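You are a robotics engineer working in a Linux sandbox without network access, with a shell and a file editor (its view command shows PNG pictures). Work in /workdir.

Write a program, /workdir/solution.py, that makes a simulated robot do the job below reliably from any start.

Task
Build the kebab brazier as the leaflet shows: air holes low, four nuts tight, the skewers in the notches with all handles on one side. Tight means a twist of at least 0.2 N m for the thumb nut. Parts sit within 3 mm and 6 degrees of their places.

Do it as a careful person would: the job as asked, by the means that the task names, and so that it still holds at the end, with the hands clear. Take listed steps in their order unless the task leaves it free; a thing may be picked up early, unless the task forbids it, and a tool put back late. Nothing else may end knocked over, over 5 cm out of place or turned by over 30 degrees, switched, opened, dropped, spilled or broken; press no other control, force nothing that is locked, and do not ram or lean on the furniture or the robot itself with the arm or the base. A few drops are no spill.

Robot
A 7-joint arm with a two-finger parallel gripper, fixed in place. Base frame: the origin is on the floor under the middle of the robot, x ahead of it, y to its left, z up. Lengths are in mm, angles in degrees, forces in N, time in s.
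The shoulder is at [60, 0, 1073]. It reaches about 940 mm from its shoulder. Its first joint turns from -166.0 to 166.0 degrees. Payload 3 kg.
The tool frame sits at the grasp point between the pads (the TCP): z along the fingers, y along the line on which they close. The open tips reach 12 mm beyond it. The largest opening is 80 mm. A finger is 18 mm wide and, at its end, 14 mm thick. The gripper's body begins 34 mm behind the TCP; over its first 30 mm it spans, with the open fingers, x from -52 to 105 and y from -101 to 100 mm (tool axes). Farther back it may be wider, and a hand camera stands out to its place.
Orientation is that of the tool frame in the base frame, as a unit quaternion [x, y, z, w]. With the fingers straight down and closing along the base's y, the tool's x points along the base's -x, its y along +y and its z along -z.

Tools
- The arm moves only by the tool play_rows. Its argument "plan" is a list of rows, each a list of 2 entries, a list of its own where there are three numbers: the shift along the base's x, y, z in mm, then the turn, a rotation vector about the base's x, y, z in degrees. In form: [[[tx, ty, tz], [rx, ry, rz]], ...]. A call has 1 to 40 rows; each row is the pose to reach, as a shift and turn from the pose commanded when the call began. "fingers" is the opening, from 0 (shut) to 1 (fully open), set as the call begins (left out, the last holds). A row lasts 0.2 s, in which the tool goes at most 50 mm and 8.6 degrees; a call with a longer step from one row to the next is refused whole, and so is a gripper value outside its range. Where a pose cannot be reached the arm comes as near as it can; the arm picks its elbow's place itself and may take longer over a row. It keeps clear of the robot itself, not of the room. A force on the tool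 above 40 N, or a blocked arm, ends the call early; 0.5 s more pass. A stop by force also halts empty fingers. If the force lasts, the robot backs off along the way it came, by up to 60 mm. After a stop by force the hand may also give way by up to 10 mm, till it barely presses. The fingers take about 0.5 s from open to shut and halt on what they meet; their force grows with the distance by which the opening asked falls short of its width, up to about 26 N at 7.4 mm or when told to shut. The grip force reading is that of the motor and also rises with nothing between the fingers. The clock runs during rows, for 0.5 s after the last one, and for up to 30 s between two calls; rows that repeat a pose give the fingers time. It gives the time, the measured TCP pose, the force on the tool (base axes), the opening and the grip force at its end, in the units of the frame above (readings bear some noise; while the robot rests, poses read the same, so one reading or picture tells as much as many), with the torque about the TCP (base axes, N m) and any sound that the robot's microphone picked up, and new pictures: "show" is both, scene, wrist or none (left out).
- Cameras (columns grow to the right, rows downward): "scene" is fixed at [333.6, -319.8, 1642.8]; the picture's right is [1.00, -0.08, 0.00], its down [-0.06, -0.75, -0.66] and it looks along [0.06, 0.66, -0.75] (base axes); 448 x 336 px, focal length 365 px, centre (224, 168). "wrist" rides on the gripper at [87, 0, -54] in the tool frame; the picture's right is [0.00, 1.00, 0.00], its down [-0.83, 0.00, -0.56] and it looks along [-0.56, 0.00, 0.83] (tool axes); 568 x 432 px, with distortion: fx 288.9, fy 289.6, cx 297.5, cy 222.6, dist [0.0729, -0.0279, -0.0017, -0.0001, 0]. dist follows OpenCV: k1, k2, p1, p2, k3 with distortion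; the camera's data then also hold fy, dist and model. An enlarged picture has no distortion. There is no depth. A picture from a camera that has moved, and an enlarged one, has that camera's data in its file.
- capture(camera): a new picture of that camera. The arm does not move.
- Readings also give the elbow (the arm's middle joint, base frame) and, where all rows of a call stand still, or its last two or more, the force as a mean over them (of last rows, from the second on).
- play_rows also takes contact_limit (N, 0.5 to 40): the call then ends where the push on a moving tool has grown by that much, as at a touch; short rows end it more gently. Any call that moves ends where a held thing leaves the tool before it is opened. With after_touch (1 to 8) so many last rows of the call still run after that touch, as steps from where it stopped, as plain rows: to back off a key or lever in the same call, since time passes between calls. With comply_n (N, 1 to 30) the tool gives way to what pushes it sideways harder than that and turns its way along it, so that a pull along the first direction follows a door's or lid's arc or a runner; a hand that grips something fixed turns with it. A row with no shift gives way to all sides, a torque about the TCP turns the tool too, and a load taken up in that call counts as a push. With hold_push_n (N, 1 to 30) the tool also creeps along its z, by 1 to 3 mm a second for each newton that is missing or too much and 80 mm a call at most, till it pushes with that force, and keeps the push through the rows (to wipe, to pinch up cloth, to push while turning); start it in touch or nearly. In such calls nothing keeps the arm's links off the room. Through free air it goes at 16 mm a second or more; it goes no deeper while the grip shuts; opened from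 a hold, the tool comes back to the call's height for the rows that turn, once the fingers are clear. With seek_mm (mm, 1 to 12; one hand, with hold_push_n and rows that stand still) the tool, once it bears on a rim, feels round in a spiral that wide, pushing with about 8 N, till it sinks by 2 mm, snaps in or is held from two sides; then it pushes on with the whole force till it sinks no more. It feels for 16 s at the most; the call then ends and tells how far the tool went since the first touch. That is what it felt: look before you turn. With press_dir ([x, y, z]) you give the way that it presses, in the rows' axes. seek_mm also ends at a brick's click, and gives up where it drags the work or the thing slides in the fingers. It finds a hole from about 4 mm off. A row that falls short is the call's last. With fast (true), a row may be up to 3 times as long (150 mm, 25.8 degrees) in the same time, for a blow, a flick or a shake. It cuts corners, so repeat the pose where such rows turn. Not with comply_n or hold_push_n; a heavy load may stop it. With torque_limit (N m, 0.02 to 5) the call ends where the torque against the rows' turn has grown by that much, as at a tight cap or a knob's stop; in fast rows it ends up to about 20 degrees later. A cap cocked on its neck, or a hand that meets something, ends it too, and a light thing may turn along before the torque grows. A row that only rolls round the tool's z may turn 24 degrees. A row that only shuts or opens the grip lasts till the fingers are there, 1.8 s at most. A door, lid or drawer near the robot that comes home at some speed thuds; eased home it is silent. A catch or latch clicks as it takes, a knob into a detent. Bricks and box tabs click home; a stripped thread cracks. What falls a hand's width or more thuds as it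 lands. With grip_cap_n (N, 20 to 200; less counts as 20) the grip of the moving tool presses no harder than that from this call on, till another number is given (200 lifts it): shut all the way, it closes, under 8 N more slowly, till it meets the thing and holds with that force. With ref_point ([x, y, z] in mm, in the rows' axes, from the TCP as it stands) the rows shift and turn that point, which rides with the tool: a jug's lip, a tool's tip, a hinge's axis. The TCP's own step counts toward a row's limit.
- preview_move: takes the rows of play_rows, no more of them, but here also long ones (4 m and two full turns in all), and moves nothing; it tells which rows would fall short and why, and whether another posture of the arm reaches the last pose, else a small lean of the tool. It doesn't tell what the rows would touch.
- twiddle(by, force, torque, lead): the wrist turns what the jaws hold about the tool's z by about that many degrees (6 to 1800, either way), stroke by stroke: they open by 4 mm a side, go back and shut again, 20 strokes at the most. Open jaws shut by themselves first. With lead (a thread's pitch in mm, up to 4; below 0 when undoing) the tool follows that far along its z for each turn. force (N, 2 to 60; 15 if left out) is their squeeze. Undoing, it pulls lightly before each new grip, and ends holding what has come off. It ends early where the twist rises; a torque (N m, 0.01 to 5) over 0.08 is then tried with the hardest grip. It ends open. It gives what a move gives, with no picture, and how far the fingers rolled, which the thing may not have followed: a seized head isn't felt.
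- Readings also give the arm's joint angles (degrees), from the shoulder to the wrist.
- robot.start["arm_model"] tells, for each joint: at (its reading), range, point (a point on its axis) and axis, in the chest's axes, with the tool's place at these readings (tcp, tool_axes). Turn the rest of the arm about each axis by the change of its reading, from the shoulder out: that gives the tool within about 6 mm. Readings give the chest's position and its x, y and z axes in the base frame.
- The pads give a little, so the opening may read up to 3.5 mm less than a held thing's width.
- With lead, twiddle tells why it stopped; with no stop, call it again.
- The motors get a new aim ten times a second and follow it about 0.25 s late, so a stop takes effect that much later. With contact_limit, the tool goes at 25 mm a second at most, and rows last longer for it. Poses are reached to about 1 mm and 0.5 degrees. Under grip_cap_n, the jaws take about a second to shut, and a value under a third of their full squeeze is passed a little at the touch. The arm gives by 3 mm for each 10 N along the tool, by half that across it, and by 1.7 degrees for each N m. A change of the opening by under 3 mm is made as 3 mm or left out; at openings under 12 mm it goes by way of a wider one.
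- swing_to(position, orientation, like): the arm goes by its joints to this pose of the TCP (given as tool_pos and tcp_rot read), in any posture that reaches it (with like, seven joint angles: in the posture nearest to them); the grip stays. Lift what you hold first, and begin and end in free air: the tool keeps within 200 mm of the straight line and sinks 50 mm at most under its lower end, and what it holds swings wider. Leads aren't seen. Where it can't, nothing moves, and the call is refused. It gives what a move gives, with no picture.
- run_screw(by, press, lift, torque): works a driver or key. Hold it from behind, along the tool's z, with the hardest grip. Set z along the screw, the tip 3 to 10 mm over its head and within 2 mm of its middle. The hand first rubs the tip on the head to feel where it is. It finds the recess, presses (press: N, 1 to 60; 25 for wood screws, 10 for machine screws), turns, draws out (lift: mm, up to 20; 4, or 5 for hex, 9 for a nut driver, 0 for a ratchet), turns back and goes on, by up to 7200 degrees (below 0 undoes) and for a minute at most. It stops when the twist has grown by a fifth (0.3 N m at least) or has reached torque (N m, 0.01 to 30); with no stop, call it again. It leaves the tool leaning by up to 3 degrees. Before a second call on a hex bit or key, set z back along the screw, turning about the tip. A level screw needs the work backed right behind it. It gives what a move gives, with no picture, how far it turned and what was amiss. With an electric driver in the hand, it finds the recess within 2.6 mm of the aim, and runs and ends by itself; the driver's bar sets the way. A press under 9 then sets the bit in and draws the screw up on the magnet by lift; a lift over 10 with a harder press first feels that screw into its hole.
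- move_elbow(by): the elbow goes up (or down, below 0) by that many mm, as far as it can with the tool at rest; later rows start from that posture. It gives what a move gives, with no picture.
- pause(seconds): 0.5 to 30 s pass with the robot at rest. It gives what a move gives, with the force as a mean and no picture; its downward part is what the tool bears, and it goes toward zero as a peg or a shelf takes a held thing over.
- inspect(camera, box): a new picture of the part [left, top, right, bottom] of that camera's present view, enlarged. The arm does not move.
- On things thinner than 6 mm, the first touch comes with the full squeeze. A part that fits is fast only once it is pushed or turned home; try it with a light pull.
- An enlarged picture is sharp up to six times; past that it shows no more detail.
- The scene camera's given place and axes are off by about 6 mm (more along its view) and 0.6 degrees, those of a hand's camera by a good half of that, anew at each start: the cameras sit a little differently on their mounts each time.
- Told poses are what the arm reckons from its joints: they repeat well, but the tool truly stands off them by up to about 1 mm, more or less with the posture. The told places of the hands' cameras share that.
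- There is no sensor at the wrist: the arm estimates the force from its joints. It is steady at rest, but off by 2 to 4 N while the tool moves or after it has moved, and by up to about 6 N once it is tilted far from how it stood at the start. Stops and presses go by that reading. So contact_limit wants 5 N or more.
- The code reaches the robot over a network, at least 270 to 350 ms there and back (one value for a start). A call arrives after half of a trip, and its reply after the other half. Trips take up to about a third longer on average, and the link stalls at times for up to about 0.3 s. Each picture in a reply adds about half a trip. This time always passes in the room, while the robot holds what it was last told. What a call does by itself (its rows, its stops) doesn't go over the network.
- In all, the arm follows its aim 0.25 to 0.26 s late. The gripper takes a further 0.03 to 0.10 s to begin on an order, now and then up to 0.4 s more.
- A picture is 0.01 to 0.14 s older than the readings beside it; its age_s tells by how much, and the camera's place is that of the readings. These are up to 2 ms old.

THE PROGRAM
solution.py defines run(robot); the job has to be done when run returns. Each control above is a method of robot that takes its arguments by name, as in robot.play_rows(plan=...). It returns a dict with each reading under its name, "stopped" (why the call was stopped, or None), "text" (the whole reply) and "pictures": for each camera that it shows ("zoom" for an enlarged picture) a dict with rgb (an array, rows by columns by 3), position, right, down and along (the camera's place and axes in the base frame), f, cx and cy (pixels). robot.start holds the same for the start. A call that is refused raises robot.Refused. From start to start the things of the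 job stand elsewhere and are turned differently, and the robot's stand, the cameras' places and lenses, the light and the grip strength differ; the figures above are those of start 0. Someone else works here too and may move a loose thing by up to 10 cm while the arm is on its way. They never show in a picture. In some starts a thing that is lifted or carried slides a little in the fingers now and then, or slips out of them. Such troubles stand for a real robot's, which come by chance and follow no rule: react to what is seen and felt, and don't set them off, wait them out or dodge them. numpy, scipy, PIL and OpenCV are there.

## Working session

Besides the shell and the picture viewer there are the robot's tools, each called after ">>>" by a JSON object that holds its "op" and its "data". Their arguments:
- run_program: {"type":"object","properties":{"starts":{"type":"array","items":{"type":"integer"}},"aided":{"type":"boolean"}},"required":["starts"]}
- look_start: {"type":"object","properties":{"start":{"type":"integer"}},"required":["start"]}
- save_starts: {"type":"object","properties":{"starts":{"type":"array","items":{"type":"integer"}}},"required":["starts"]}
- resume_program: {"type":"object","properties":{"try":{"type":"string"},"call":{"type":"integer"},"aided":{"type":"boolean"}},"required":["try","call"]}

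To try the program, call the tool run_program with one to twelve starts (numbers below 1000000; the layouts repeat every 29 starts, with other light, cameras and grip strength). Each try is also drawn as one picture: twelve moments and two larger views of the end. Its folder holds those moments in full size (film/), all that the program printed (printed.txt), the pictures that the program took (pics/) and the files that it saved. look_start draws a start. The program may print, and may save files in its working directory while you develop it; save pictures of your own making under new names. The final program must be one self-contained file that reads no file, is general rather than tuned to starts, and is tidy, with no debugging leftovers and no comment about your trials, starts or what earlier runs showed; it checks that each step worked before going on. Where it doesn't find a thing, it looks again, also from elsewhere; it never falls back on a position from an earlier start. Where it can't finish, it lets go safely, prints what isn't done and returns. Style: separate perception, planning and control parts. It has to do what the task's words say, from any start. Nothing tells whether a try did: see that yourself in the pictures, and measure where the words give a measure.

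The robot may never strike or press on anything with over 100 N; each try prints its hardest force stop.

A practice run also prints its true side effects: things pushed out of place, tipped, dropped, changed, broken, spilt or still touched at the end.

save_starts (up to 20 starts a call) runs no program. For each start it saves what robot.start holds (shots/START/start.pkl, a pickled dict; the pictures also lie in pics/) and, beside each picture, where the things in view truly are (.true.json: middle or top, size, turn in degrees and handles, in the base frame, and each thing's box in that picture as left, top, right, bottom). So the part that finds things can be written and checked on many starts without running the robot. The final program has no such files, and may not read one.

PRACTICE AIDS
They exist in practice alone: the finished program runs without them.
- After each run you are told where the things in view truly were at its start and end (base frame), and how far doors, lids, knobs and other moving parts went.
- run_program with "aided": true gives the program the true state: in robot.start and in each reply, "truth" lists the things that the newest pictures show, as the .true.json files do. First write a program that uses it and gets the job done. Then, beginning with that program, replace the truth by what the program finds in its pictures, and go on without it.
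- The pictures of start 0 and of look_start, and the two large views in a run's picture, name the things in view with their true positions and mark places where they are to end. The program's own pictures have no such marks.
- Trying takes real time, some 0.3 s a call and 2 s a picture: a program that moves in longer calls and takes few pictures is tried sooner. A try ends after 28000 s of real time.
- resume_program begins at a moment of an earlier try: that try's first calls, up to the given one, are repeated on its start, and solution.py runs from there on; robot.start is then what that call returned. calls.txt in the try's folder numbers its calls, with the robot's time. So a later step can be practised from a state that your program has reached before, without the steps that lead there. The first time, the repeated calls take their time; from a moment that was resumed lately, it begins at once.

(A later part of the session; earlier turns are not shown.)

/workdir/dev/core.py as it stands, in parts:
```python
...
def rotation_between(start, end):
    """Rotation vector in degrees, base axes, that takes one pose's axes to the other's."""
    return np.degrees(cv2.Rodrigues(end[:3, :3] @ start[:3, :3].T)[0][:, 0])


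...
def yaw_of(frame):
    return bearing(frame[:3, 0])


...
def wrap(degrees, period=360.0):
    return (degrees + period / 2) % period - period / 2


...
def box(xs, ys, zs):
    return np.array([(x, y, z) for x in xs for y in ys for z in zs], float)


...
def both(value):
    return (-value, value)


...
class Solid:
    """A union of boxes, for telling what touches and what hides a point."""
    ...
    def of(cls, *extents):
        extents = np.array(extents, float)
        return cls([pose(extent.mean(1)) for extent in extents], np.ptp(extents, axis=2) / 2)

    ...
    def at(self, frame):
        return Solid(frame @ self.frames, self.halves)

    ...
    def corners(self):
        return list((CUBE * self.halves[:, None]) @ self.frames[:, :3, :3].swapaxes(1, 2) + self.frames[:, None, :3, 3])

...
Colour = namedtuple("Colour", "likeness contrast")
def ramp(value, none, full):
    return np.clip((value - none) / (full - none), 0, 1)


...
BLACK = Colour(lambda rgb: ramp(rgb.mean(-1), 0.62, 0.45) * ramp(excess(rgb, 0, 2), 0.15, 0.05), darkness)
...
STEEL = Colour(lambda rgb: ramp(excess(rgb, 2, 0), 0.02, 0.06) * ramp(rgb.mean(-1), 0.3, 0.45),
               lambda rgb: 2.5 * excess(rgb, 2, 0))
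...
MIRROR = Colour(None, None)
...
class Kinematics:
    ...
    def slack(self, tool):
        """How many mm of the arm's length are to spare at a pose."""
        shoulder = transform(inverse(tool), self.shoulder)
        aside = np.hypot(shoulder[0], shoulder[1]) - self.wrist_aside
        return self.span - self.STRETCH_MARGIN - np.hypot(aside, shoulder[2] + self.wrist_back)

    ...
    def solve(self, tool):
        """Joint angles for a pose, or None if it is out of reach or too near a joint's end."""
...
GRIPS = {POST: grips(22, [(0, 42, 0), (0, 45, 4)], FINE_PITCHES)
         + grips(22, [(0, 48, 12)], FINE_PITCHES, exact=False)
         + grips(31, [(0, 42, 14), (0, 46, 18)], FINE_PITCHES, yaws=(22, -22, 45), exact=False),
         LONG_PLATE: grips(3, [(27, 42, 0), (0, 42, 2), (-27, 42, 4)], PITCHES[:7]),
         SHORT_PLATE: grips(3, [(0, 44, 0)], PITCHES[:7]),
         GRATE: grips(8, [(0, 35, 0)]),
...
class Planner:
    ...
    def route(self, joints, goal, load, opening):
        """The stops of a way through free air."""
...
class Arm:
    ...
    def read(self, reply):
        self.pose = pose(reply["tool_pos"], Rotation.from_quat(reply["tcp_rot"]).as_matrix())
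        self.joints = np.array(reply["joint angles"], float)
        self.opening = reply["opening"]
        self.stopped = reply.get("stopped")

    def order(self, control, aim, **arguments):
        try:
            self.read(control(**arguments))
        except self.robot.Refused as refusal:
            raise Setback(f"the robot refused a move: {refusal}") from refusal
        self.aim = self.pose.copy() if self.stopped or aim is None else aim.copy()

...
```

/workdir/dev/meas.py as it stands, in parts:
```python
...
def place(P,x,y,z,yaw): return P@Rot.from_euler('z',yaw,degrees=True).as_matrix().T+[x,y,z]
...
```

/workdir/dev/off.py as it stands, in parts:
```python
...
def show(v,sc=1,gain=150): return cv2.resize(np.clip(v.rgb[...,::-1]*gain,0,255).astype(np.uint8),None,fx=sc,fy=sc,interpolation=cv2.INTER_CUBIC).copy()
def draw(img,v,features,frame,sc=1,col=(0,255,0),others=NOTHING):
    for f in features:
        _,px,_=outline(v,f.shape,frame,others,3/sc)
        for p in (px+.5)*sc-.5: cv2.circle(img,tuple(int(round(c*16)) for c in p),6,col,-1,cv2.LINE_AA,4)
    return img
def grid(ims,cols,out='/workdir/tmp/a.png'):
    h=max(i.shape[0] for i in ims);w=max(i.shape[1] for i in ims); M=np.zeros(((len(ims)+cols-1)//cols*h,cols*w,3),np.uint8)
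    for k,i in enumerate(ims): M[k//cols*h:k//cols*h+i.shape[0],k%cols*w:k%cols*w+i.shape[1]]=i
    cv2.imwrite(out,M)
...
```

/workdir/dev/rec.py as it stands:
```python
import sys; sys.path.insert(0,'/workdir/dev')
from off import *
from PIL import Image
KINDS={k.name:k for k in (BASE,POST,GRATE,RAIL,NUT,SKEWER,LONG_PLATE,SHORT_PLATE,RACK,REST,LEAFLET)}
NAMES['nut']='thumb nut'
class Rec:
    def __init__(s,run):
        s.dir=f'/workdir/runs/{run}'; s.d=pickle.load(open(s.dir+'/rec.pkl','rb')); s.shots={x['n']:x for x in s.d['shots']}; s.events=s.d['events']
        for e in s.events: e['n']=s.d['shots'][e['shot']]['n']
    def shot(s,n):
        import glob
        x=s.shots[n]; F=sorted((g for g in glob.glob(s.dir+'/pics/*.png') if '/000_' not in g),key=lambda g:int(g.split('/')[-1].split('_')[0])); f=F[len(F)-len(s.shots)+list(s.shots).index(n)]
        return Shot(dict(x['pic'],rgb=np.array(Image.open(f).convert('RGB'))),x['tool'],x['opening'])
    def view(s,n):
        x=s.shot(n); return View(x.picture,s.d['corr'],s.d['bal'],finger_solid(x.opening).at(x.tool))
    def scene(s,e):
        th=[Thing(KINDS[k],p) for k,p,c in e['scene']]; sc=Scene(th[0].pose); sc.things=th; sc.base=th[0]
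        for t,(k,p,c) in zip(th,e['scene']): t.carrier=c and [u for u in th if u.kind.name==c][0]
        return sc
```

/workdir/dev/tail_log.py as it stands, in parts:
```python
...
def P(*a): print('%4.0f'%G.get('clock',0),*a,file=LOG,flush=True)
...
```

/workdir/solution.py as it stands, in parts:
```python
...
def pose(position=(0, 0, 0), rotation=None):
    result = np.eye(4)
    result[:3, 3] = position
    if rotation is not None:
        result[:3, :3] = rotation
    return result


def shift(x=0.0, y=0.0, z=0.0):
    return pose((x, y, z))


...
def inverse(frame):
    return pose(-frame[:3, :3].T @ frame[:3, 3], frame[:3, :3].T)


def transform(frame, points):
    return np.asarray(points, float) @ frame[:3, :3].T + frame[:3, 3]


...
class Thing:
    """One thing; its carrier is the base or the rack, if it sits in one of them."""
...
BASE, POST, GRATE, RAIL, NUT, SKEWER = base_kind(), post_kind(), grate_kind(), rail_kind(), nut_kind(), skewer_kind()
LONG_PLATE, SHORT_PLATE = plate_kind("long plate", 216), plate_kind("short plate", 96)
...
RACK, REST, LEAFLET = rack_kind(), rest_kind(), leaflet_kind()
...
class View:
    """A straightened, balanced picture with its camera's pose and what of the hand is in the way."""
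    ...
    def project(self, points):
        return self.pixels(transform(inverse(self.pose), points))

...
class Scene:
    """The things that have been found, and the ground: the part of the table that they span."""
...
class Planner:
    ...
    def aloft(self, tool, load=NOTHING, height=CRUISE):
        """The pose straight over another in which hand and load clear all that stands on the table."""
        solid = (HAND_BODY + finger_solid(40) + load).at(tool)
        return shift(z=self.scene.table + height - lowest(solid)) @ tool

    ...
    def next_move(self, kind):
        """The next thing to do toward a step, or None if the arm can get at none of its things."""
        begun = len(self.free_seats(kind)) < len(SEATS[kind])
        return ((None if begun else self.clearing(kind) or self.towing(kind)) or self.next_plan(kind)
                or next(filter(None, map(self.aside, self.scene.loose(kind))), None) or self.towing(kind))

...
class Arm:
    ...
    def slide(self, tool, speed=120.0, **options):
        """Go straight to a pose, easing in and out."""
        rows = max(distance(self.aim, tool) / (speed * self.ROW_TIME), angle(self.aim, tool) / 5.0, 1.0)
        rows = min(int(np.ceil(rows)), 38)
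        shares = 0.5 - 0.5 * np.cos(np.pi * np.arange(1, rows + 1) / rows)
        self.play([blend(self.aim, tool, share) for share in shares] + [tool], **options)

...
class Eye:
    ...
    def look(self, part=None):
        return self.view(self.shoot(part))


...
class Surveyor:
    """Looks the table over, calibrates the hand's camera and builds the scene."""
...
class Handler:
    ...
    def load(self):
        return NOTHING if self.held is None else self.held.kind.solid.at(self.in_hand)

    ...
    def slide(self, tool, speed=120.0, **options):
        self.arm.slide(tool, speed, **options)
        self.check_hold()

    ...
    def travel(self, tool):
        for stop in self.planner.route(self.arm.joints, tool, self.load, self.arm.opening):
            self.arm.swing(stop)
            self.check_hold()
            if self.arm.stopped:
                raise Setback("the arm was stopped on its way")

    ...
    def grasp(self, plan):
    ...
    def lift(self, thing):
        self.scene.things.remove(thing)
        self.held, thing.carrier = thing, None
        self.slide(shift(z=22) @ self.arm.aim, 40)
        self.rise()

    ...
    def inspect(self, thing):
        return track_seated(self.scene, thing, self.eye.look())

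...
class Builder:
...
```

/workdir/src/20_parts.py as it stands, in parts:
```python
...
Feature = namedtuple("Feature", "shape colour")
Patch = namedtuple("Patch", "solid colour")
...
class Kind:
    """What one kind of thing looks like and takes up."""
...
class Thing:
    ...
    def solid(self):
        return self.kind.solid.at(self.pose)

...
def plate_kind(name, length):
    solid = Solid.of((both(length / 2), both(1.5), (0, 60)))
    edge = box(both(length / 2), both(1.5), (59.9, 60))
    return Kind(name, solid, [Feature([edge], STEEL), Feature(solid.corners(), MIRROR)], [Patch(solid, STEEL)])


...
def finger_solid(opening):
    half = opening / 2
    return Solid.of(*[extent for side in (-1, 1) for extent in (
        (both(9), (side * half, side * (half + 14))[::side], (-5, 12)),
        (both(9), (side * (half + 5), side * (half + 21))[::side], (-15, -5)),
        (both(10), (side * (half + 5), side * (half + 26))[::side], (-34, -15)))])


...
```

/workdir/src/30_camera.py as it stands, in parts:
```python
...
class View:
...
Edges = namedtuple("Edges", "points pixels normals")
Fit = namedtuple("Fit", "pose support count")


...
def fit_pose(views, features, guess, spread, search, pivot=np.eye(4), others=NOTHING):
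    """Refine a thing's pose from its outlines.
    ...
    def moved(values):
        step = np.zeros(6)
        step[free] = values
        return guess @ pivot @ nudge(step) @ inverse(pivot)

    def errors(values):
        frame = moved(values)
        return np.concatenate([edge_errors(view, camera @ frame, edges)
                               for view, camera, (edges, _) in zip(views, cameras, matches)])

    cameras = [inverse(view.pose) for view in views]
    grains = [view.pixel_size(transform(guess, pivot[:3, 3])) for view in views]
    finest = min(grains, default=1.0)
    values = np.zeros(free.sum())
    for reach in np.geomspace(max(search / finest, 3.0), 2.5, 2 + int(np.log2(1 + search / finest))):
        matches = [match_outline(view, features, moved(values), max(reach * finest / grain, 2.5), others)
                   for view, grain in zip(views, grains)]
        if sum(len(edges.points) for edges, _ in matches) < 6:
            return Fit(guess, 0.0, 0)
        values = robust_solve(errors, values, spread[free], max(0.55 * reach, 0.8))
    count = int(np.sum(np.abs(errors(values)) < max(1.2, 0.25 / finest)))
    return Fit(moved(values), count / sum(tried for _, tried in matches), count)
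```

```bash
cd /workdir; cat dev/build.py; cat > dev/tail_resume.py <<'EOF'
import glob,os
def restore(robot,run_dir,call):
    st=pickle.load(open(f'/workdir/runs/{run_dir}/state{call}.pkl','rb')); start=pickle.load(open(f'/workdir/runs/{run_dir}/rec.pkl','rb'))['start']
    robot.start=dict(start,**robot.start); robot.n=call
    robot.start['arm_model']=start['arm_model']; robot.start['pictures']=start['pictures']
    KINDS={k.name:k for k in (BASE,POST,GRATE,RAIL,NUT,SKEWER,LONG_PLATE,SHORT_PLATE,RACK,REST,LEAFLET)}
    def survey(self):
        th=[Thing(KINDS[k],p) for k,p,c in st['things']]; sc=Scene(th[0].pose); sc.things=th; sc.base=th[0]; sc.ground=st['ground']; sc.table=st['table']
        for t,(k,p,c) in zip(th,st['things']): t.carrier=c and [u for u in th if u.kind.name==c][0]
        for t,extra in zip(th,st.get('extra',[])): t.__dict__.update(extra)
        self.eye.correction,self.eye.balance,self.eye.mount=st['corr'],st['bal'],st['mount']
        return sc
    Surveyor.survey=survey
EOF
cat > dev/tail_e1.py <<'EOF'
def plain_run(robot):
    restore(robot,'020_start2',121)
    b=Builder(robot); h=b.handler; arm=b.arm; eye=b.eye; sc=b.scene
    plan=b.planner.next_move(LONG_PLATE)
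    h.grasp(plan)
    def zoom(p,r=60):
        v=eye.look(); u=v.project(p); eye.look([int(u[0]-r*1.3),int(max(u[1]-r,0)),int(u[0]+r*1.3),int(max(u[1]-r,0)+2*r)]); P('zoom',G['n'])
    zoom(transform(plan.thing.pose@inverse(plan.thing.pose)@arm.pose,(81,0,10)))
    h.lift(plan.thing)
    h.travel(h.planner.aloft(plan.place.tool,h.load))
    tool=plan.place.tool
    h.slide(shift(z=66)@tool)
    zoom(transform(arm.pose,(81,0,30)),50)
    h.slide(shift(z=30)@tool@shift(y=0)@shift(0,0,0),30,contact_limit=8)
    zoom(transform(arm.pose,(81,0,30)),50)
    h.slide(shift(z=120)@tool)
    pic=robot.capture(camera='scene')['pictures']['scene']; v=View(pic); u=v.project(arm.pose[:3,3]-(0,0,40))
    robot.inspect(camera='scene',box=[int(u[0]-56),int(u[1]-42),int(u[0]+56),int(u[1]+42)])
EOF
python3 dev/build.py dev/tail_log.py dev/tail_resume.py dev/tail_e1.py; tail -5 solution.py
```

```text
import sys,glob
parts=[open(f).read().strip('\n') for f in sorted(glob.glob('/workdir/src/*.py'))]
core='\n\n\n'.join(parts)+'\n'
open('/workdir/dev/core.py','w').write(core)
tail=''.join('\n\n'+open(f).read() for f in sys.argv[1:])
open('/workdir/solution.py','w').write(core+tail)
compile(core+tail,'solution.py','exec')
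print('built',len((core+tail).splitlines()),'lines')
built 1854 lines
    h.slide(shift(z=30)@tool@shift(y=0)@shift(0,0,0),30,contact_limit=8)
    zoom(transform(arm.pose,(81,0,30)),50)
    h.slide(shift(z=120)@tool)
    pic=robot.capture(camera='scene')['pictures']['scene']; v=View(pic); u=v.project(arm.pose[:3,3]-(0,0,40))
    robot.inspect(camera='scene',box=[int(u[0]-56),int(u[1]-42),int(u[0]+56),int(u[1]+42)])
```

>>> {"op": "resume_program", "data": {"try": "020_start2", "call": 121, "aided": true}}

```text
start 2: the program ran to its end; ended at 243 s after 23 calls; force stops 0; side effects: manghal side1 is still touched; picture: runs/021_start2/film.png
truly, at the start (base frame, mm): corner post middle [446.0, 274.0, 771.0], turned -31.0 degrees; corner post middle [420.0, 315.0, 771.0], turned 107.0 degrees; corner post middle [413.0, 217.0, 771.0], turned -41.0 degrees; corner post middle [339.0, 395.0, 771.0], turned 25.0 degrees; long plate middle [340.0, 664.0, 775.0], turned -43.0 degrees; short plate middle [264.0, 677.0, 775.0], turned -43.0 degrees; notched rail middle [129.0, 460.0, 749.0], turned -53.0 degrees; long plate middle [368.0, 694.0, 775.0], turned -43.0 degrees; short plate middle [357.0, 589.0, 775.0], turned -43.0 degrees; notched rail middle [177.0, 498.0, 749.0], turned -45.0 degrees; coal grate middle [276.0, 541.0, 766.0], turned -52.0 degrees; short skewer middle [793.0, -17.0, 746.0], turned 126.0 degrees; short skewer middle [671.0, 216.0, 746.0], turned -20.0 degrees; short skewer middle [793.0, 204.0, 764.0], turned -50.0 degrees; short skewer middle [821.0, 170.0, 764.0], turned -50.0 degrees; short skewer middle [849.0, 136.0, 764.0], turned -50.0 degrees
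truly, at the end (base frame, mm): corner post middle [479.0, 500.0, 789.0], turned 45.0 degrees; corner post middle [642.0, 337.0, 789.0], turned -135.0 degrees; corner post middle [564.0, 260.0, 789.0], turned 45.0 degrees; corner post middle [401.0, 422.0, 789.0], turned -135.0 degrees; long plate middle [484.0, 342.0, 908.0], turned -45.0 degrees; short plate middle [264.0, 677.0, 775.0], turned -43.0 degrees; notched rail middle [129.0, 460.0, 749.0], turned -53.0 degrees; long plate middle [368.0, 694.0, 775.0], turned -43.0 degrees; short plate middle [357.0, 589.0, 775.0], turned -43.0 degrees; notched rail middle [177.0, 498.0, 749.0], turned -45.0 degrees; coal grate middle [276.0, 541.0, 766.0], turned -52.0 degrees; short skewer middle [671.0, 216.0, 746.0], turned -20.0 degrees; short skewer middle [821.0, 170.0, 764.0], turned -50.0 degrees; thumb nut middle [324.0, 306.0, 753.0], turned -56.0 degrees; thumb nut middle [592.0, 484.0, 753.0], turned -81.0 degrees; thumb nut middle [375.0, 185.0, 753.0], turned -85.0 degrees
```

```bash
cd /workdir; cat runs/021_start2/out.txt; ls runs/021_start2/pics | tail -22; python3 - <<'EOF'
import cv2,glob,sys
sys.path.insert(0,'dev')
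from off import grid
F=sorted(glob.glob('runs/021_start2/pics/*zoom*.png'))
ims=[cv2.imread(f) for f in F]; print([i.shape for i in ims]); grid(ims,2)
EOF
```

```text
 216   see #124 long plate 0.88/122 [1.1 0.4 0.  0. ] ERR [ 0.  -0.9  0.5] yaw -0.4 tilt 0/0
 218   see #126 long plate 0.83/150 [-1.3  0.2  0.  -0.1] ERR [-0.7  0.2  0.5] yaw -0.4 tilt 0/0
 224   grasped 2.3
 224 zoom 131
 236 zoom 138
 239 zoom 141
 242 END cpu 1
148_wrist.json
148_wrist.png
152_wrist.json
152_wrist.png
154_wrist.json
154_wrist.png
158_wrist.json
158_wrist.png
159_zoom.json
159_zoom.png
166_wrist.json
166_wrist.png
167_zoom.json
167_zoom.png
169_wrist.json
169_wrist.png
170_zoom.json
170_zoom.png
173_scene.json
173_scene.png
174_zoom.json
174_zoom.png
[(434, 568, 3), (434, 568, 3), (434, 568, 3), (336, 448, 3)]
```

View /workdir/tmp/a.png

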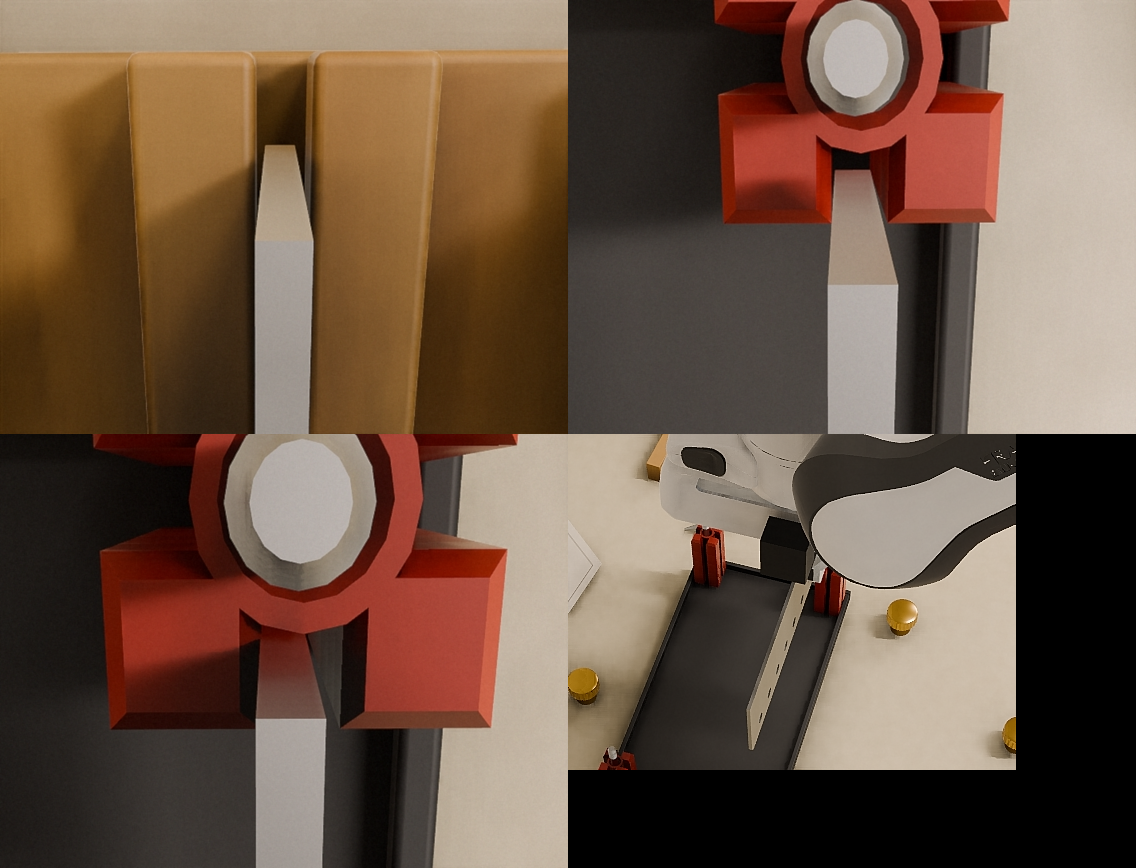

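```bash
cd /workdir
cat > dev/tail_e1.py <<'EOF'
def plain_run(robot):
    restore(robot,'020_start8',39)
    b=Builder(robot); h=b.handler; arm=b.arm; eye=b.eye; sc=b.scene; K=arm.kinematics
    plan=b.planner.next_move(POST)
    h.grasp(plan); h.lift(plan.thing)
    goal=h.planner.aloft(plan.place.tool,h.load)
    stops=h.planner.route(arm.joints,goal,h.load,arm.opening)
    P('from',arm.joints,arm.pose[:3,3],K.slack(arm.pose))
    for s in stops: P('to',K.solve(s),s[:3,3],K.slack(s))
    def sw(tool,like):
        try:
            k=dict(like=list(map(float,like))) if like is not None else {}
            arm.order(robot.swing_to,tool,position=tool[:3,3].tolist(),orientation=Rotation.from_matrix(tool[:3,:3]).as_quat().tolist(),**k); P('ok',arm.joints); return True
        except Setback as e: P(e)
    tool=stops[0]
    r=robot.preview_move(plan=[[(tool[:3,3]-arm.aim[:3,3]).tolist(),rotation_between(arm.aim,tool).tolist()]]); P(r['text'])
    sw(tool,K.solve(tool)) or sw(tool,None)
EOF
python3 dev/build.py dev/tail_log.py dev/tail_resume.py dev/tail_e1.py
```

```text
built 1853 lines
```

>>> {"op": "resume_program", "data": {"try": "020_start8", "call": 39}}

```text
start 8: the program ran to its end; ended at 84 s after 13 calls; force stops 0; side effects: manghal post4 is still touched; picture: runs/022_start8/film.png
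truly, at the start (base frame, mm): corner post middle [588.0, 608.0, 771.0], turned -98.0 degrees; corner post middle [412.0, 480.0, 771.0], turned 122.0 degrees; corner post middle [513.0, 343.0, 771.0], turned 117.0 degrees; corner post middle [679.0, 511.0, 771.0], turned 112.0 degrees; long plate middle [420.0, 691.0, 775.0], turned -43.0 degrees; short plate middle [345.0, 704.0, 775.0], turned -43.0 degrees; notched rail middle [180.0, 566.0, 749.0], turned -43.0 degrees; long plate middle [449.0, 721.0, 775.0], turned -43.0 degrees; short plate middle [438.0, 616.0, 775.0], turned -43.0 degrees; notched rail middle [258.0, 549.0, 749.0], turned -45.0 degrees; coal grate middle [315.0, 596.0, 766.0], turned -45.0 degrees; short skewer middle [746.0, 247.0, 764.0], turned -44.0 degrees; short skewer middle [778.0, 216.0, 764.0], turned -44.0 degrees; short skewer middle [612.0, 238.0, 746.0], turned -44.0 degrees; short skewer middle [827.0, 176.0, 764.0], turned -46.0 degrees; short skewer middle [872.0, 124.0, 764.0], turned -44.0 degrees
truly, at the end (base frame, mm): corner post middle [588.0, 608.0, 771.0], turned -98.0 degrees; corner post middle [412.0, 480.0, 771.0], turned 122.0 degrees; corner post middle [513.0, 343.0, 771.0], turned 117.0 degrees; corner post middle [713.0, 408.0, 906.0], turned -46.0 degrees; long plate middle [420.0, 691.0, 775.0], turned -43.0 degrees; short plate middle [345.0, 704.0, 775.0], turned -43.0 degrees; notched rail middle [180.0, 566.0, 749.0], turned -43.0 degrees; long plate middle [449.0, 721.0, 775.0], turned -43.0 degrees; short plate middle [438.0, 616.0, 775.0], turned -43.0 degrees; notched rail middle [258.0, 549.0, 749.0], turned -45.0 degrees; coal grate middle [315.0, 596.0, 766.0], turned -45.0 degrees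; short skewer middle [746.0, 247.0, 764.0], turned -44.0 degrees; short skewer middle [778.0, 216.0, 764.0], turned -44.0 degrees; short skewer middle [612.0, 238.0, 746.0], turned -44.0 degrees; short skewer middle [827.0, 176.0, 764.0], turned -46.0 degrees; short skewer middle [872.0, 124.0, 764.0], turned -44.0 degrees
```

```bash
cd /workdir; cat runs/022_start8/out.txt
```

```text
  66   see #42 post 0.75/33 [-0.4 -0.3  0.  -0.2] 
  68   see #44 post 0.67/49 [ 0.9 -0.3  0.   0.9] 
  74   grasped 21.8
  78 from [36.8 57.2 -1.5 51.9 19.4 67.9 96.4] [679.5 510.7 931.8] 14.311003853255215
  78 to [ 35.5  48.1   0.   67.7 -19.   62.6 -91. ] [713.7 408.2 931.7] 42.01433284219695
  78 would fall short: row 1 (row 1: joint 7 at its end (1 is at the shoulder); short by 77.0 mm and 112.0 degrees; another posture of the arm reaches the last pose)
  78 the robot refused a move: it found no way there; nothing moved
  84 ok [ -1.3  80.9  86.2  63.3 -96.4  95.7 -73.8]
  84 END cpu 2
```

```bash
cd /workdir; python3 - <<'EOF'
import re
def sub(f,a,b,n=1):
    s=open(f).read(); assert s.count(a)>=1,(f,a); open(f,'w').write(s.replace(a,b) if n==0 else s.replace(a,b,n))
sub('src/30_camera.py','''Fit = namedtuple("Fit", "pose support count")
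''','''

class Fit(namedtuple("Fit", "pose count tried")):
    """A pose, with the number of outline points that agree with it and of those that should show."""

    @property
    def support(self):
        return self.count / max(self.tried, 1)
''')
sub('src/30_camera.py','''        if sum(len(edges.points) for edges, _ in matches) < 6:
            return Fit(guess, 0.0, 0)
''','''        tried = sum(count for _, count in matches)
        if sum(len(edges.points) for edges, _ in matches) < 6:
            return Fit(guess, 0, tried)
''')
sub('src/30_camera.py','''    count = int(np.sum(np.abs(errors(values)) < max(1.2, 0.25 / finest)))
    return Fit(moved(values), count / sum(tried for _, tried in matches), count)
''','''    return Fit(moved(values), int(np.sum(np.abs(errors(values)) < max(1.2, 0.25 / finest))), tried)
''')
sub('src/20_parts.py','''    solid = Solid.of((both(length / 2), both(1.5), (0, 60)))
    edge = box(both(length / 2), both(1.5), (59.9, 60))
    return Kind(name, solid, [Feature([edge], STEEL), Feature(solid.corners(), MIRROR)], [Patch(solid, STEEL)])
''','''    solid = Solid.of((both(length / 2), both(1.27), (0, 60)))
    edge = box(both(length / 2), both(1.27), (59.9, 60))
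    sheet = np.vstack([box(both(length / 2), both(1.27), (6, 60)), box(both(length / 2 - 2.5), both(1.27), [0])])
    return Kind(name, solid, [Feature([edge], STEEL), Feature([sheet], MIRROR)], [Patch(solid, STEEL)])
''')
EOF
python3 dev/build.py; cat > tmp/z1.py <<'EOF'
import sys; sys.path.insert(0,'/workdir/dev')
from rec import *
import glob
R=Rec('021_start2'); print(list(R.shots))
F=sorted(glob.glob(R.dir+'/pics/1[5-7]*png')); 
files={130:'158_wrist',131:'159_zoom',137:'166_wrist',138:'167_zoom',140:'169_wrist',141:'170_zoom'}
def view(n):
    x=R.shots[n]; return View(dict(x['pic'],rgb=np.array(Image.open(f'{R.dir}/pics/{files[n]}.png').convert('RGB'))),R.d['corr'],R.d['bal'],finger_solid(x['opening']).at(x['tool'])),x['tool']
g=GRIPS[LONG_PLATE][0]
ims=[]
for n in files:
    v,tool=view(n); P0=tool@inverse(g.tool)
    for th,ch in ((1.27,6),(1.25,6),(1.25,8),(1.25,4)):
        sheet=np.vstack([box(both(108),both(th),(ch,60)),box(both(105.5),both(th),[0])]); edge=box(both(108),both(th),(59.9,60))
        F=[Feature([sheet],MIRROR),Feature([edge],MIRROR)]
        f=fit_pose([v],F,P0,(2,.7,2.5,.7,3,.7),2,g.tool)
        d=inverse(tool)@f.pose@g.tool; print(n,th,ch,np.r_[d[:3,3],rotation_between(np.eye(4),d)],f[1:])
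        if (th,ch)==(1.27,6): ims.append(draw(show(v),v,F,f.pose))
grid(ims,3)
EOF
python3 tmp/z1.py
```

```text
built 1759 lines
[124, 126, 130, 131, 137, 138, 140, 141]
130 1.27 6 [ 0.37 -0.32 -0.38 -0.7   0.05 -0.05] (287, 287)
130 1.25 6 [ 0.43 -0.34 -1.17 -0.67 -0.02 -0.05] (285, 285)
130 1.25 8 [ 0.45 -0.33 -1.03 -0.66  0.12 -0.06] (283, 285)
130 1.25 4 [ 0.43 -0.33 -1.27 -0.71 -0.1  -0.05] (287, 288)
131 1.27 6 [ 0.2  -0.3   0.83 -0.67  0.12 -0.05] (262, 262)
131 1.25 6 [ 0.3  -0.32 -0.05 -0.67  0.06 -0.04] (262, 262)
131 1.25 8 [ 0.31 -0.31  0.15 -0.66  0.2  -0.05] (261, 262)
131 1.25 4 [ 0.29 -0.32 -0.25 -0.68 -0.07 -0.04] (263, 263)
137 1.27 6 [ 0.45 -0.3  -0.46 -0.4   0.12 -0.01] (278, 288)
137 1.25 6 [ 0.54 -0.31 -1.22 -0.4   0.08 -0.01] (278, 288)
137 1.25 8 [ 0.55 -0.32 -1.15 -0.35  0.16 -0.01] (277, 285)
137 1.25 4 [ 0.52 -0.33 -1.4  -0.39 -0.05 -0.  ] (277, 285)
138 1.27 6 [ 0.25 -0.23  1.22 -0.38  0.19 -0.04] (232, 232)
138 1.25 6 [ 0.35 -0.25  0.32 -0.39  0.13 -0.04] (232, 232)
138 1.25 8 [ 0.36 -0.25  0.55 -0.37  0.28 -0.04] (233, 233)
138 1.25 4 [ 0.34 -0.25  0.1  -0.4   0.   -0.04] (231, 232)
140 1.27 6 [ 0.51 -0.2   0.58 -0.16  0.87 -0.14] (280, 286)
140 1.25 6 [ 0.6  -0.22 -0.15 -0.16  0.85 -0.14] (283, 286)
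140 1.25 8 [ 0.57 -0.22 -0.29 -0.23  0.71 -0.14] (285, 288)
140 1.25 4 [ 0.59 -0.24 -0.24  0.03  0.78 -0.14] (285, 289)
141 1.27 6 [ 0.3  -0.15  2.46 -0.19  1.04 -0.17] (219, 239)
141 1.25 6 [ 0.4  -0.15  1.6  -0.2   1.   -0.17] (220, 239)
141 1.25 8 [ 0.19 -0.24 -1.56 -0.18 -1.22 -0.12] (203, 221)
141 1.25 4 [ 0.39 -0.13  1.36 -0.25  0.83 -0.18] (219, 239)
```

View /workdir/tmp/a.png

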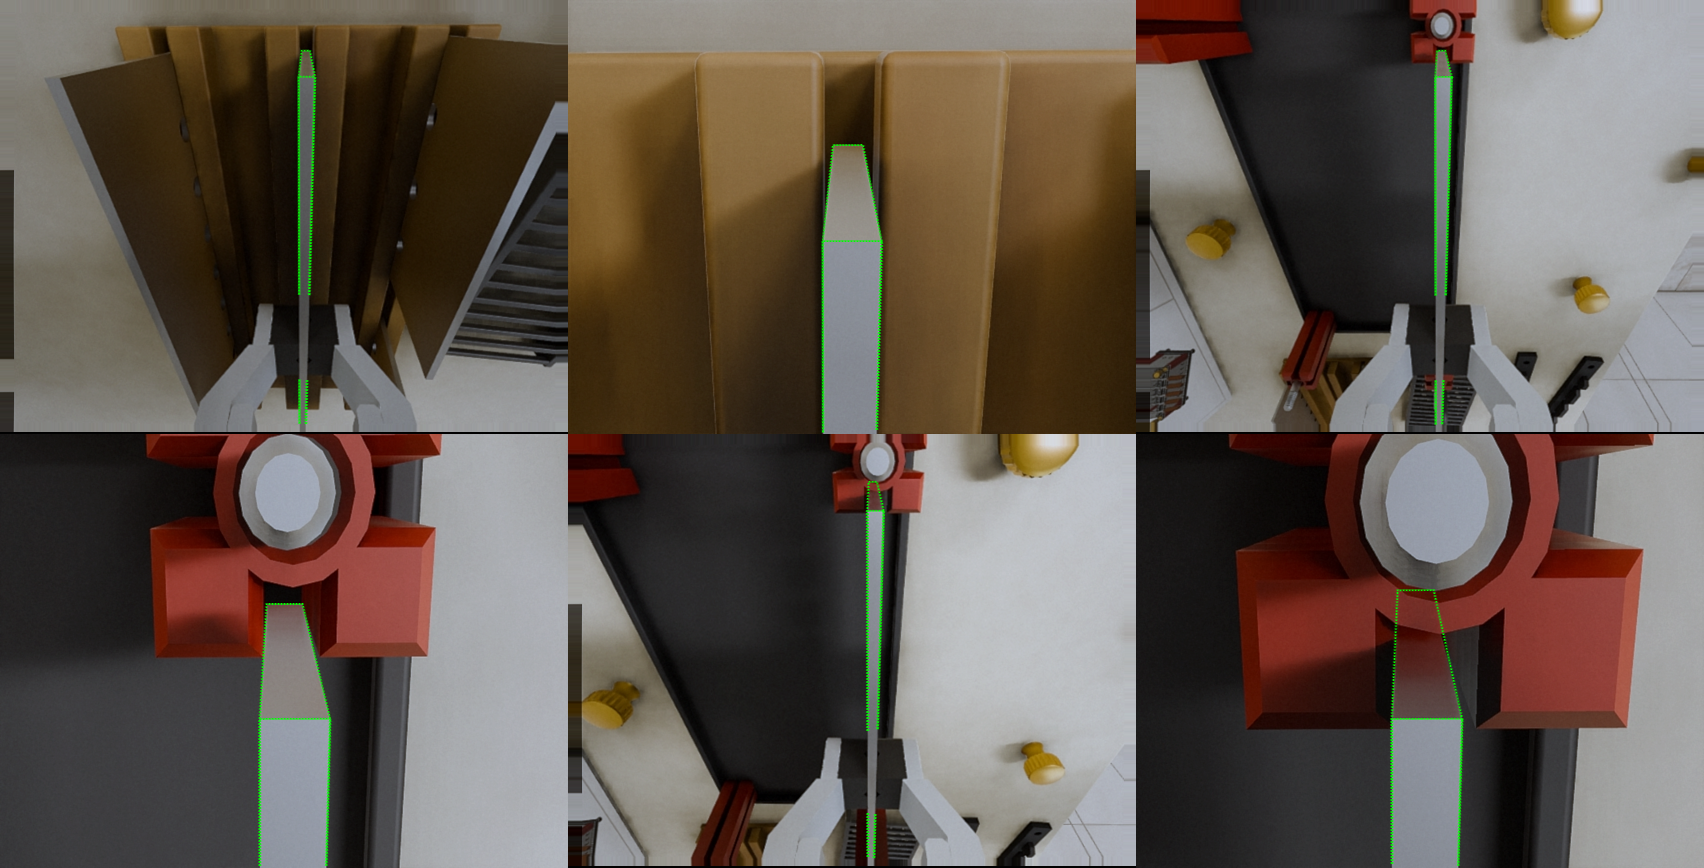

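```bash
cd /workdir; python3 - <<'EOF'
def sub(f,a,b,n=1):
    s=open(f).read(); assert s.count(a)>=1,(f,a); open(f,'w').write(s.replace(a,b) if n==0 else s.replace(a,b,n))
sub('src/20_parts.py','both(1.27)','both(1.25)',0)
sub('src/20_parts.py','(6, 60)), box(both(length / 2 - 2.5)','(5, 60)), box(both(length / 2 - 2.5)')
EOF
python3 dev/build.py; cat > tmp/z2.py <<'EOF'
import sys; sys.path.insert(0,'/workdir/dev')
from rec import *
import core
def mk(c): return Colour(BLACK.likeness,c)
variants={'log':BLACK,'soft':mk(lambda rgb:-np.log(np.maximum(rgb.mean(-1),0)+0.4)),'ramp':mk(lambda rgb:ramp(rgb.mean(-1),0.9,0.25))}
for run in ('020_start0','020_start2','020_start5'):
    R=Rec(run); B0=pickle.load(open(R.dir+'/state39.pkl','rb'))['things'][0][1]
    for e in R.events:
        if e['kind']=='base':
            v=R.view(e['n']); sc=R.scene(e); others=sc.solid(sc.base)+Solid(*e['held']); out=''
            for name,col in variants.items():
              for search in (1.5,4):
                f=fit_pose([v],[Feature(BASE.features[0].shape,col)],B0,(1,1,0,0,0,.3),search,others=others)
                tool=R.shots[e['n']]['tool']; d=transform(inverse(tool)@f.pose@inverse(B0)@tool,(0,0,0))
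                out+=' |%s %5.1f %5.1f %4.1f %3d/%3d'%(name[0],d[0],d[1],wrap(yaw_of(f.pose)-yaw_of(B0)),f.count,f.tried)
            if e['n']<250 and not(run=='020_start5' and e['n']>80): print(run[-1],e['n'],out)
EOF
python3 tmp/z2.py
```

```text
built 1759 lines
0 52  |l   0.4  -0.4 -0.0 181/184 |l   0.4  -0.4 -0.0 181/184 |s   0.4  -0.4 -0.0 181/184 |s   0.4  -0.4 -0.0 181/184 |r   0.5  -0.4 -0.0 179/184 |r   0.5  -0.4 -0.0 179/184
0 54  |l   0.2  -0.3 -0.0 180/185 |l   0.2  -0.3 -0.0 180/185 |s   0.2  -0.3 -0.0 180/185 |s   0.2  -0.3 -0.0 180/185 |r   0.2  -0.3 -0.0 179/185 |r   0.2  -0.3 -0.0 178/184
0 72  |l  -0.2  -0.1  0.0 125/127 |l  -0.2  -0.1  0.0 125/127 |s  -0.2  -0.1  0.0 125/127 |s  -0.2  -0.1  0.0 125/127 |r  -0.2  -0.1  0.0 125/127 |r  -0.2  -0.1  0.0 125/127
0 74  |l   0.1  -0.1 -0.0 115/115 |l   0.1  -0.1 -0.0 115/115 |s   0.1  -0.1 -0.0 115/115 |s   0.1  -0.1 -0.0 115/115 |r   0.1  -0.1 -0.0 115/115 |r   0.1  -0.1 -0.0 115/115
0 93  |l  -0.4   0.2  0.0 123/143 |l  -0.4   0.2  0.0 122/143 |s  -0.4   0.3 -0.0 108/143 |s  -0.4   0.3 -0.0 110/143 |r  -0.4   0.4 -0.0  96/143 |r  -0.4   0.4 -0.0  96/143
0 95  |l  -0.5   0.5 -0.0 129/155 |l  -0.5   0.5 -0.0 129/155 |s  -0.5   0.6 -0.0 109/155 |s  -0.5   0.6 -0.0 110/155 |r  -0.5   0.7 -0.0 104/155 |r  -0.5   0.7 -0.0 104/155
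0 113  |l   0.0  -0.3 -0.0 146/147 |l   0.0  -0.3 -0.0 146/147 |s   0.0  -0.4 -0.0 145/147 |s   0.0  -0.4 -0.0 145/147 |r   0.0  -0.4 -0.0 145/147 |r   0.0  -0.4 -0.0 145/147
0 115  |l   0.2   0.6 -0.0 123/130 |l   0.2   0.6 -0.0 123/130 |s   0.2   0.6 -0.0 123/130 |s   0.2   0.6 -0.0 123/130 |r   0.2   0.6 -0.0 123/130 |r   0.2   0.6 -0.0 123/130
0 133  |l  -0.2   0.4  0.1  74/ 74 |l  -0.2   0.4  0.1  74/ 74 |s  -0.2   0.4  0.1  74/ 74 |s  -0.2   0.4  0.1  74/ 74 |r  -0.2   0.4  0.1  74/ 74 |r  -0.2   0.4  0.1  74/ 74
0 135  |l  -0.7   0.5  0.0  79/ 79 |l  -0.7   0.5  0.0  79/ 79 |s  -0.7   0.5  0.0  79/ 79 |s  -0.7   0.5  0.0  79/ 79 |r  -0.7   0.5  0.0  79/ 79 |r  -0.7   0.5  0.0  79/ 79
0 140  |l  -0.7   0.4  0.0  78/ 90 |l  -0.7   0.4  0.0  78/ 90 |s  -0.7   0.4  0.0  78/ 90 |s  -0.7   0.4  0.0  78/ 90 |r  -0.7   0.4  0.0  78/ 90 |r  -0.7   0.4  0.0  78/ 90
0 145  |l  -1.1   0.2 -0.1  85/136 |l  -1.1   0.2 -0.1  85/136 |s  -1.1   0.2 -0.1  85/136 |s  -1.1   0.2 -0.1  85/136 |r  -1.1   0.2 -0.1  86/136 |r  -1.1   0.2 -0.1  85/136
0 150  |l  -0.1   0.4  0.0 113/122 |l  -0.1   0.4  0.0 113/122 |s  -0.1   0.4  0.0 113/122 |s  -0.1   0.4  0.0 113/122 |r  -0.0   0.4  0.0 113/122 |r  -0.1   0.4  0.0 113/122
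0 155  |l  -0.6   0.4  0.0  76/ 76 |l  -0.6   0.4  0.0  76/ 76 |s  -0.6   0.4  0.0  76/ 76 |s  -0.6   0.4  0.0  76/ 76 |r  -0.6   0.4  0.0  76/ 76 |r  -0.6   0.4  0.0  76/ 76
0 160  |l  -0.8   0.2  0.0  75/ 75 |l  -0.8   0.2  0.0  75/ 75 |s  -0.8   0.2  0.0  75/ 75 |s  -0.8   0.2  0.0  75/ 75 |r  -0.8   0.2  0.0  75/ 75 |r  -0.8   0.2  0.0  75/ 75
2 52  |l   0.3  -0.7 -0.0 180/183 |l   0.3  -0.7 -0.0 180/183 |s   0.3  -0.7 -0.0 180/183 |s   0.3  -0.7 -0.0 180/183 |r   0.3  -0.7 -0.0 180/183 |r   0.3  -0.7 -0.0 180/183
2 54  |l  -0.1  -0.6  0.0 184/188 |l  -0.1  -0.6  0.0 184/188 |s  -0.1  -0.6  0.0 184/188 |s  -0.1  -0.6  0.0 184/188 |r  -0.1  -0.6  0.0 179/188 |r  -0.1  -0.6  0.0 179/188
2 72  |l   0.1   0.4 -0.0 175/194 |l   0.1   0.4 -0.0 175/194 |s   0.2   0.4 -0.0 166/194 |s   0.1   0.4 -0.0 166/194 |r   0.2   0.4 -0.0 163/194 |r   0.2   0.4 -0.0 163/194
2 74  |l   0.1  -0.1 -0.0 194/202 |l   0.1  -0.1 -0.0 194/202 |s   0.1  -0.1 -0.0 194/202 |s   0.1  -0.1 -0.0 194/202 |r   0.1  -0.1 -0.0 189/202 |r   0.1  -0.1 -0.0 189/202
2 92  |l  -0.0  -0.6 -0.0 155/155 |l  -0.0  -0.6 -0.0 155/155 |s  -0.0  -0.6 -0.0 155/155 |s  -0.0  -0.6 -0.0 155/155 |r  -0.0  -0.6 -0.0 155/155 |r  -0.0  -0.6 -0.0 155/155
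2 94  |l   0.2  -0.0 -0.1 135/135 |l   0.2  -0.0 -0.1 135/135 |s   0.2  -0.0 -0.1 135/135 |s   0.2  -0.0 -0.1 135/135 |r   0.2  -0.0 -0.1 135/135 |r   0.2  -0.0 -0.1 135/135
2 113  |l   0.3  -0.3  0.0 119/119 |l   0.3  -0.3  0.0 119/119 |s   0.3  -0.3  0.0 119/119 |s   0.3  -0.3  0.0 119/119 |r   0.3  -0.3  0.0 119/119 |r   0.3  -0.3  0.0 119/119
2 115  |l   0.0  -0.6  0.0 113/113 |l   0.0  -0.6  0.0 113/113 |s   0.0  -0.6  0.0 113/113 |s   0.0  -0.6  0.0 113/113 |r   0.0  -0.6  0.0 113/113 |r   0.0  -0.6  0.0 113/113
2 134  |l  -0.9   0.7 -0.0 139/139 |l  -0.9   0.7 -0.0 139/139 |s  -0.9   0.7 -0.0 139/139 |s  -0.9   0.7 -0.0 139/139 |r  -0.9   0.7 -0.0 139/139 |r  -0.9   0.7 -0.0 139/139
2 136  |l  -0.6   0.4 -0.0 134/134 |l  -0.6   0.4 -0.0 134/134 |s  -0.6   0.4 -0.0 134/134 |s  -0.6   0.4 -0.0 134/134 |r  -0.6   0.4 -0.0 134/134 |r  -0.6   0.4 -0.0 134/134
2 154  |l  -0.4   0.3 -0.0  58/ 91 |l  -0.4   0.3 -0.0  60/ 91 |s  -0.4   0.4 -0.0  48/ 91 |s  -0.4   0.4 -0.0  48/ 91 |r  -0.4   0.5 -0.0  44/ 91 |r  -0.4   0.5 -0.0  44/ 91
2 156  |l  -0.5   0.5 -0.1  53/ 82 |l  -0.8   0.2  0.2  36/ 68 |s  -0.7   0.4  0.1  28/ 68 |s  -0.7   0.4  0.1  27/ 68 |r  -0.7   0.4  0.1  28/ 68 |r  -0.7   0.4  0.1  28/ 69
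2 161  |l  -0.4  -0.3  0.2  40/ 68 |l  -0.4  -0.3  0.2  44/ 68 |s  -0.4  -0.1  0.1  28/ 68 |s  -0.4  -0.1  0.1  29/ 68 |r  -0.4  -0.1  0.1  28/ 68 |r  -0.4  -0.1  0.1  28/ 68
2 166  |l  -0.8  -0.1  0.4  50/ 68 |l  -0.9  -0.1  0.4  51/ 68 |s  -0.6   0.3  0.2  35/ 68 |s  -0.7   0.2  0.2  36/ 68 |r  -0.6   0.2  0.2  27/ 68 |r  -0.7   0.1  0.3  29/ 68
2 184  |l  -0.0  -0.9 -0.0 113/113 |l  -0.0  -0.9 -0.0 113/113 |s  -0.0  -0.9 -0.0 113/113 |s  -0.0  -0.9 -0.0 113/113 |r  -0.0  -0.9 -0.0 113/113 |r  -0.0  -0.9 -0.0 113/113
2 186  |l  -0.0  -0.9 -0.0 101/101 |l  -0.0  -0.9 -0.0 101/101 |s  -0.0  -0.9 -0.0 101/101 |s  -0.0  -0.9 -0.0 101/101 |r  -0.0  -0.9 -0.0 101/101 |r  -0.0  -0.9 -0.0 101/101
2 204  |l   0.1  -0.2 -0.0 110/110 |l   0.1  -0.2 -0.0 110/110 |s   0.1  -0.2 -0.0 110/110 |s   0.1  -0.2 -0.0 110/110 |r   0.1  -0.2 -0.0 110/110 |r   0.1  -0.2 -0.0 110/110
2 206  |l   0.1  -0.2 -0.0 109/109 |l   0.1  -0.2 -0.0 109/109 |s   0.1  -0.2 -0.0 109/109 |s   0.1  -0.2 -0.0 109/109 |r   0.1  -0.2 -0.0 109/109 |r   0.1  -0.2 -0.0 109/109
2 244  |l  -0.0   0.0  0.0   0/  0 |l  -0.0   0.0  0.0   0/  0 |s  -0.0   0.0  0.0   0/  0 |s  -0.0   0.0  0.0   0/  0 |r  -0.0   0.0  0.0   0/  0 |r  -0.0   0.0  0.0   0/  0
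5 52  |l  -0.1  -0.2 -0.1 171/171 |l  -0.1  -0.1 -0.1 171/171 |s  -0.1  -0.2 -0.1 171/171 |s  -0.1  -0.2 -0.1 171/171 |r  -0.1  -0.2 -0.1 171/171 |r  -0.1  -0.2 -0.1 171/171
5 54  |l  -0.2   0.1 -0.1 146/148 |l  -0.2   0.1 -0.1 146/148 |s  -0.2   0.1 -0.1 146/148 |s  -0.2   0.1 -0.1 146/148 |r  -0.2   0.1 -0.1 146/148 |r  -0.2   0.1 -0.1 146/148
5 72  |l  -0.9  -0.5 -0.0 115/148 |l  -0.9  -0.5 -0.0 114/148 |s  -0.9  -0.6 -0.0 104/148 |s  -0.9  -0.6 -0.0 104/148 |r  -0.9  -0.6 -0.0 100/148 |r  -0.9  -0.6 -0.0 100/148
5 74  |l  -0.5  -0.8 -0.1 135/160 |l  -0.5  -0.8 -0.1 136/160 |s  -0.4  -0.8 -0.1 116/160 |s  -0.5  -0.8 -0.1 117/160 |r  -0.4  -0.8 -0.1 108/160 |r  -0.4  -0.8 -0.1 108/160
5 79  |l  -0.3  -0.6 -0.0 139/161 |l  -0.3  -0.6 -0.0 140/161 |s  -0.4  -0.6 -0.0 125/162 |s  -0.4  -0.6 -0.0 124/162 |r  -0.4  -0.6 -0.0 110/162 |r  -0.4  -0.6 -0.0 110/162
```

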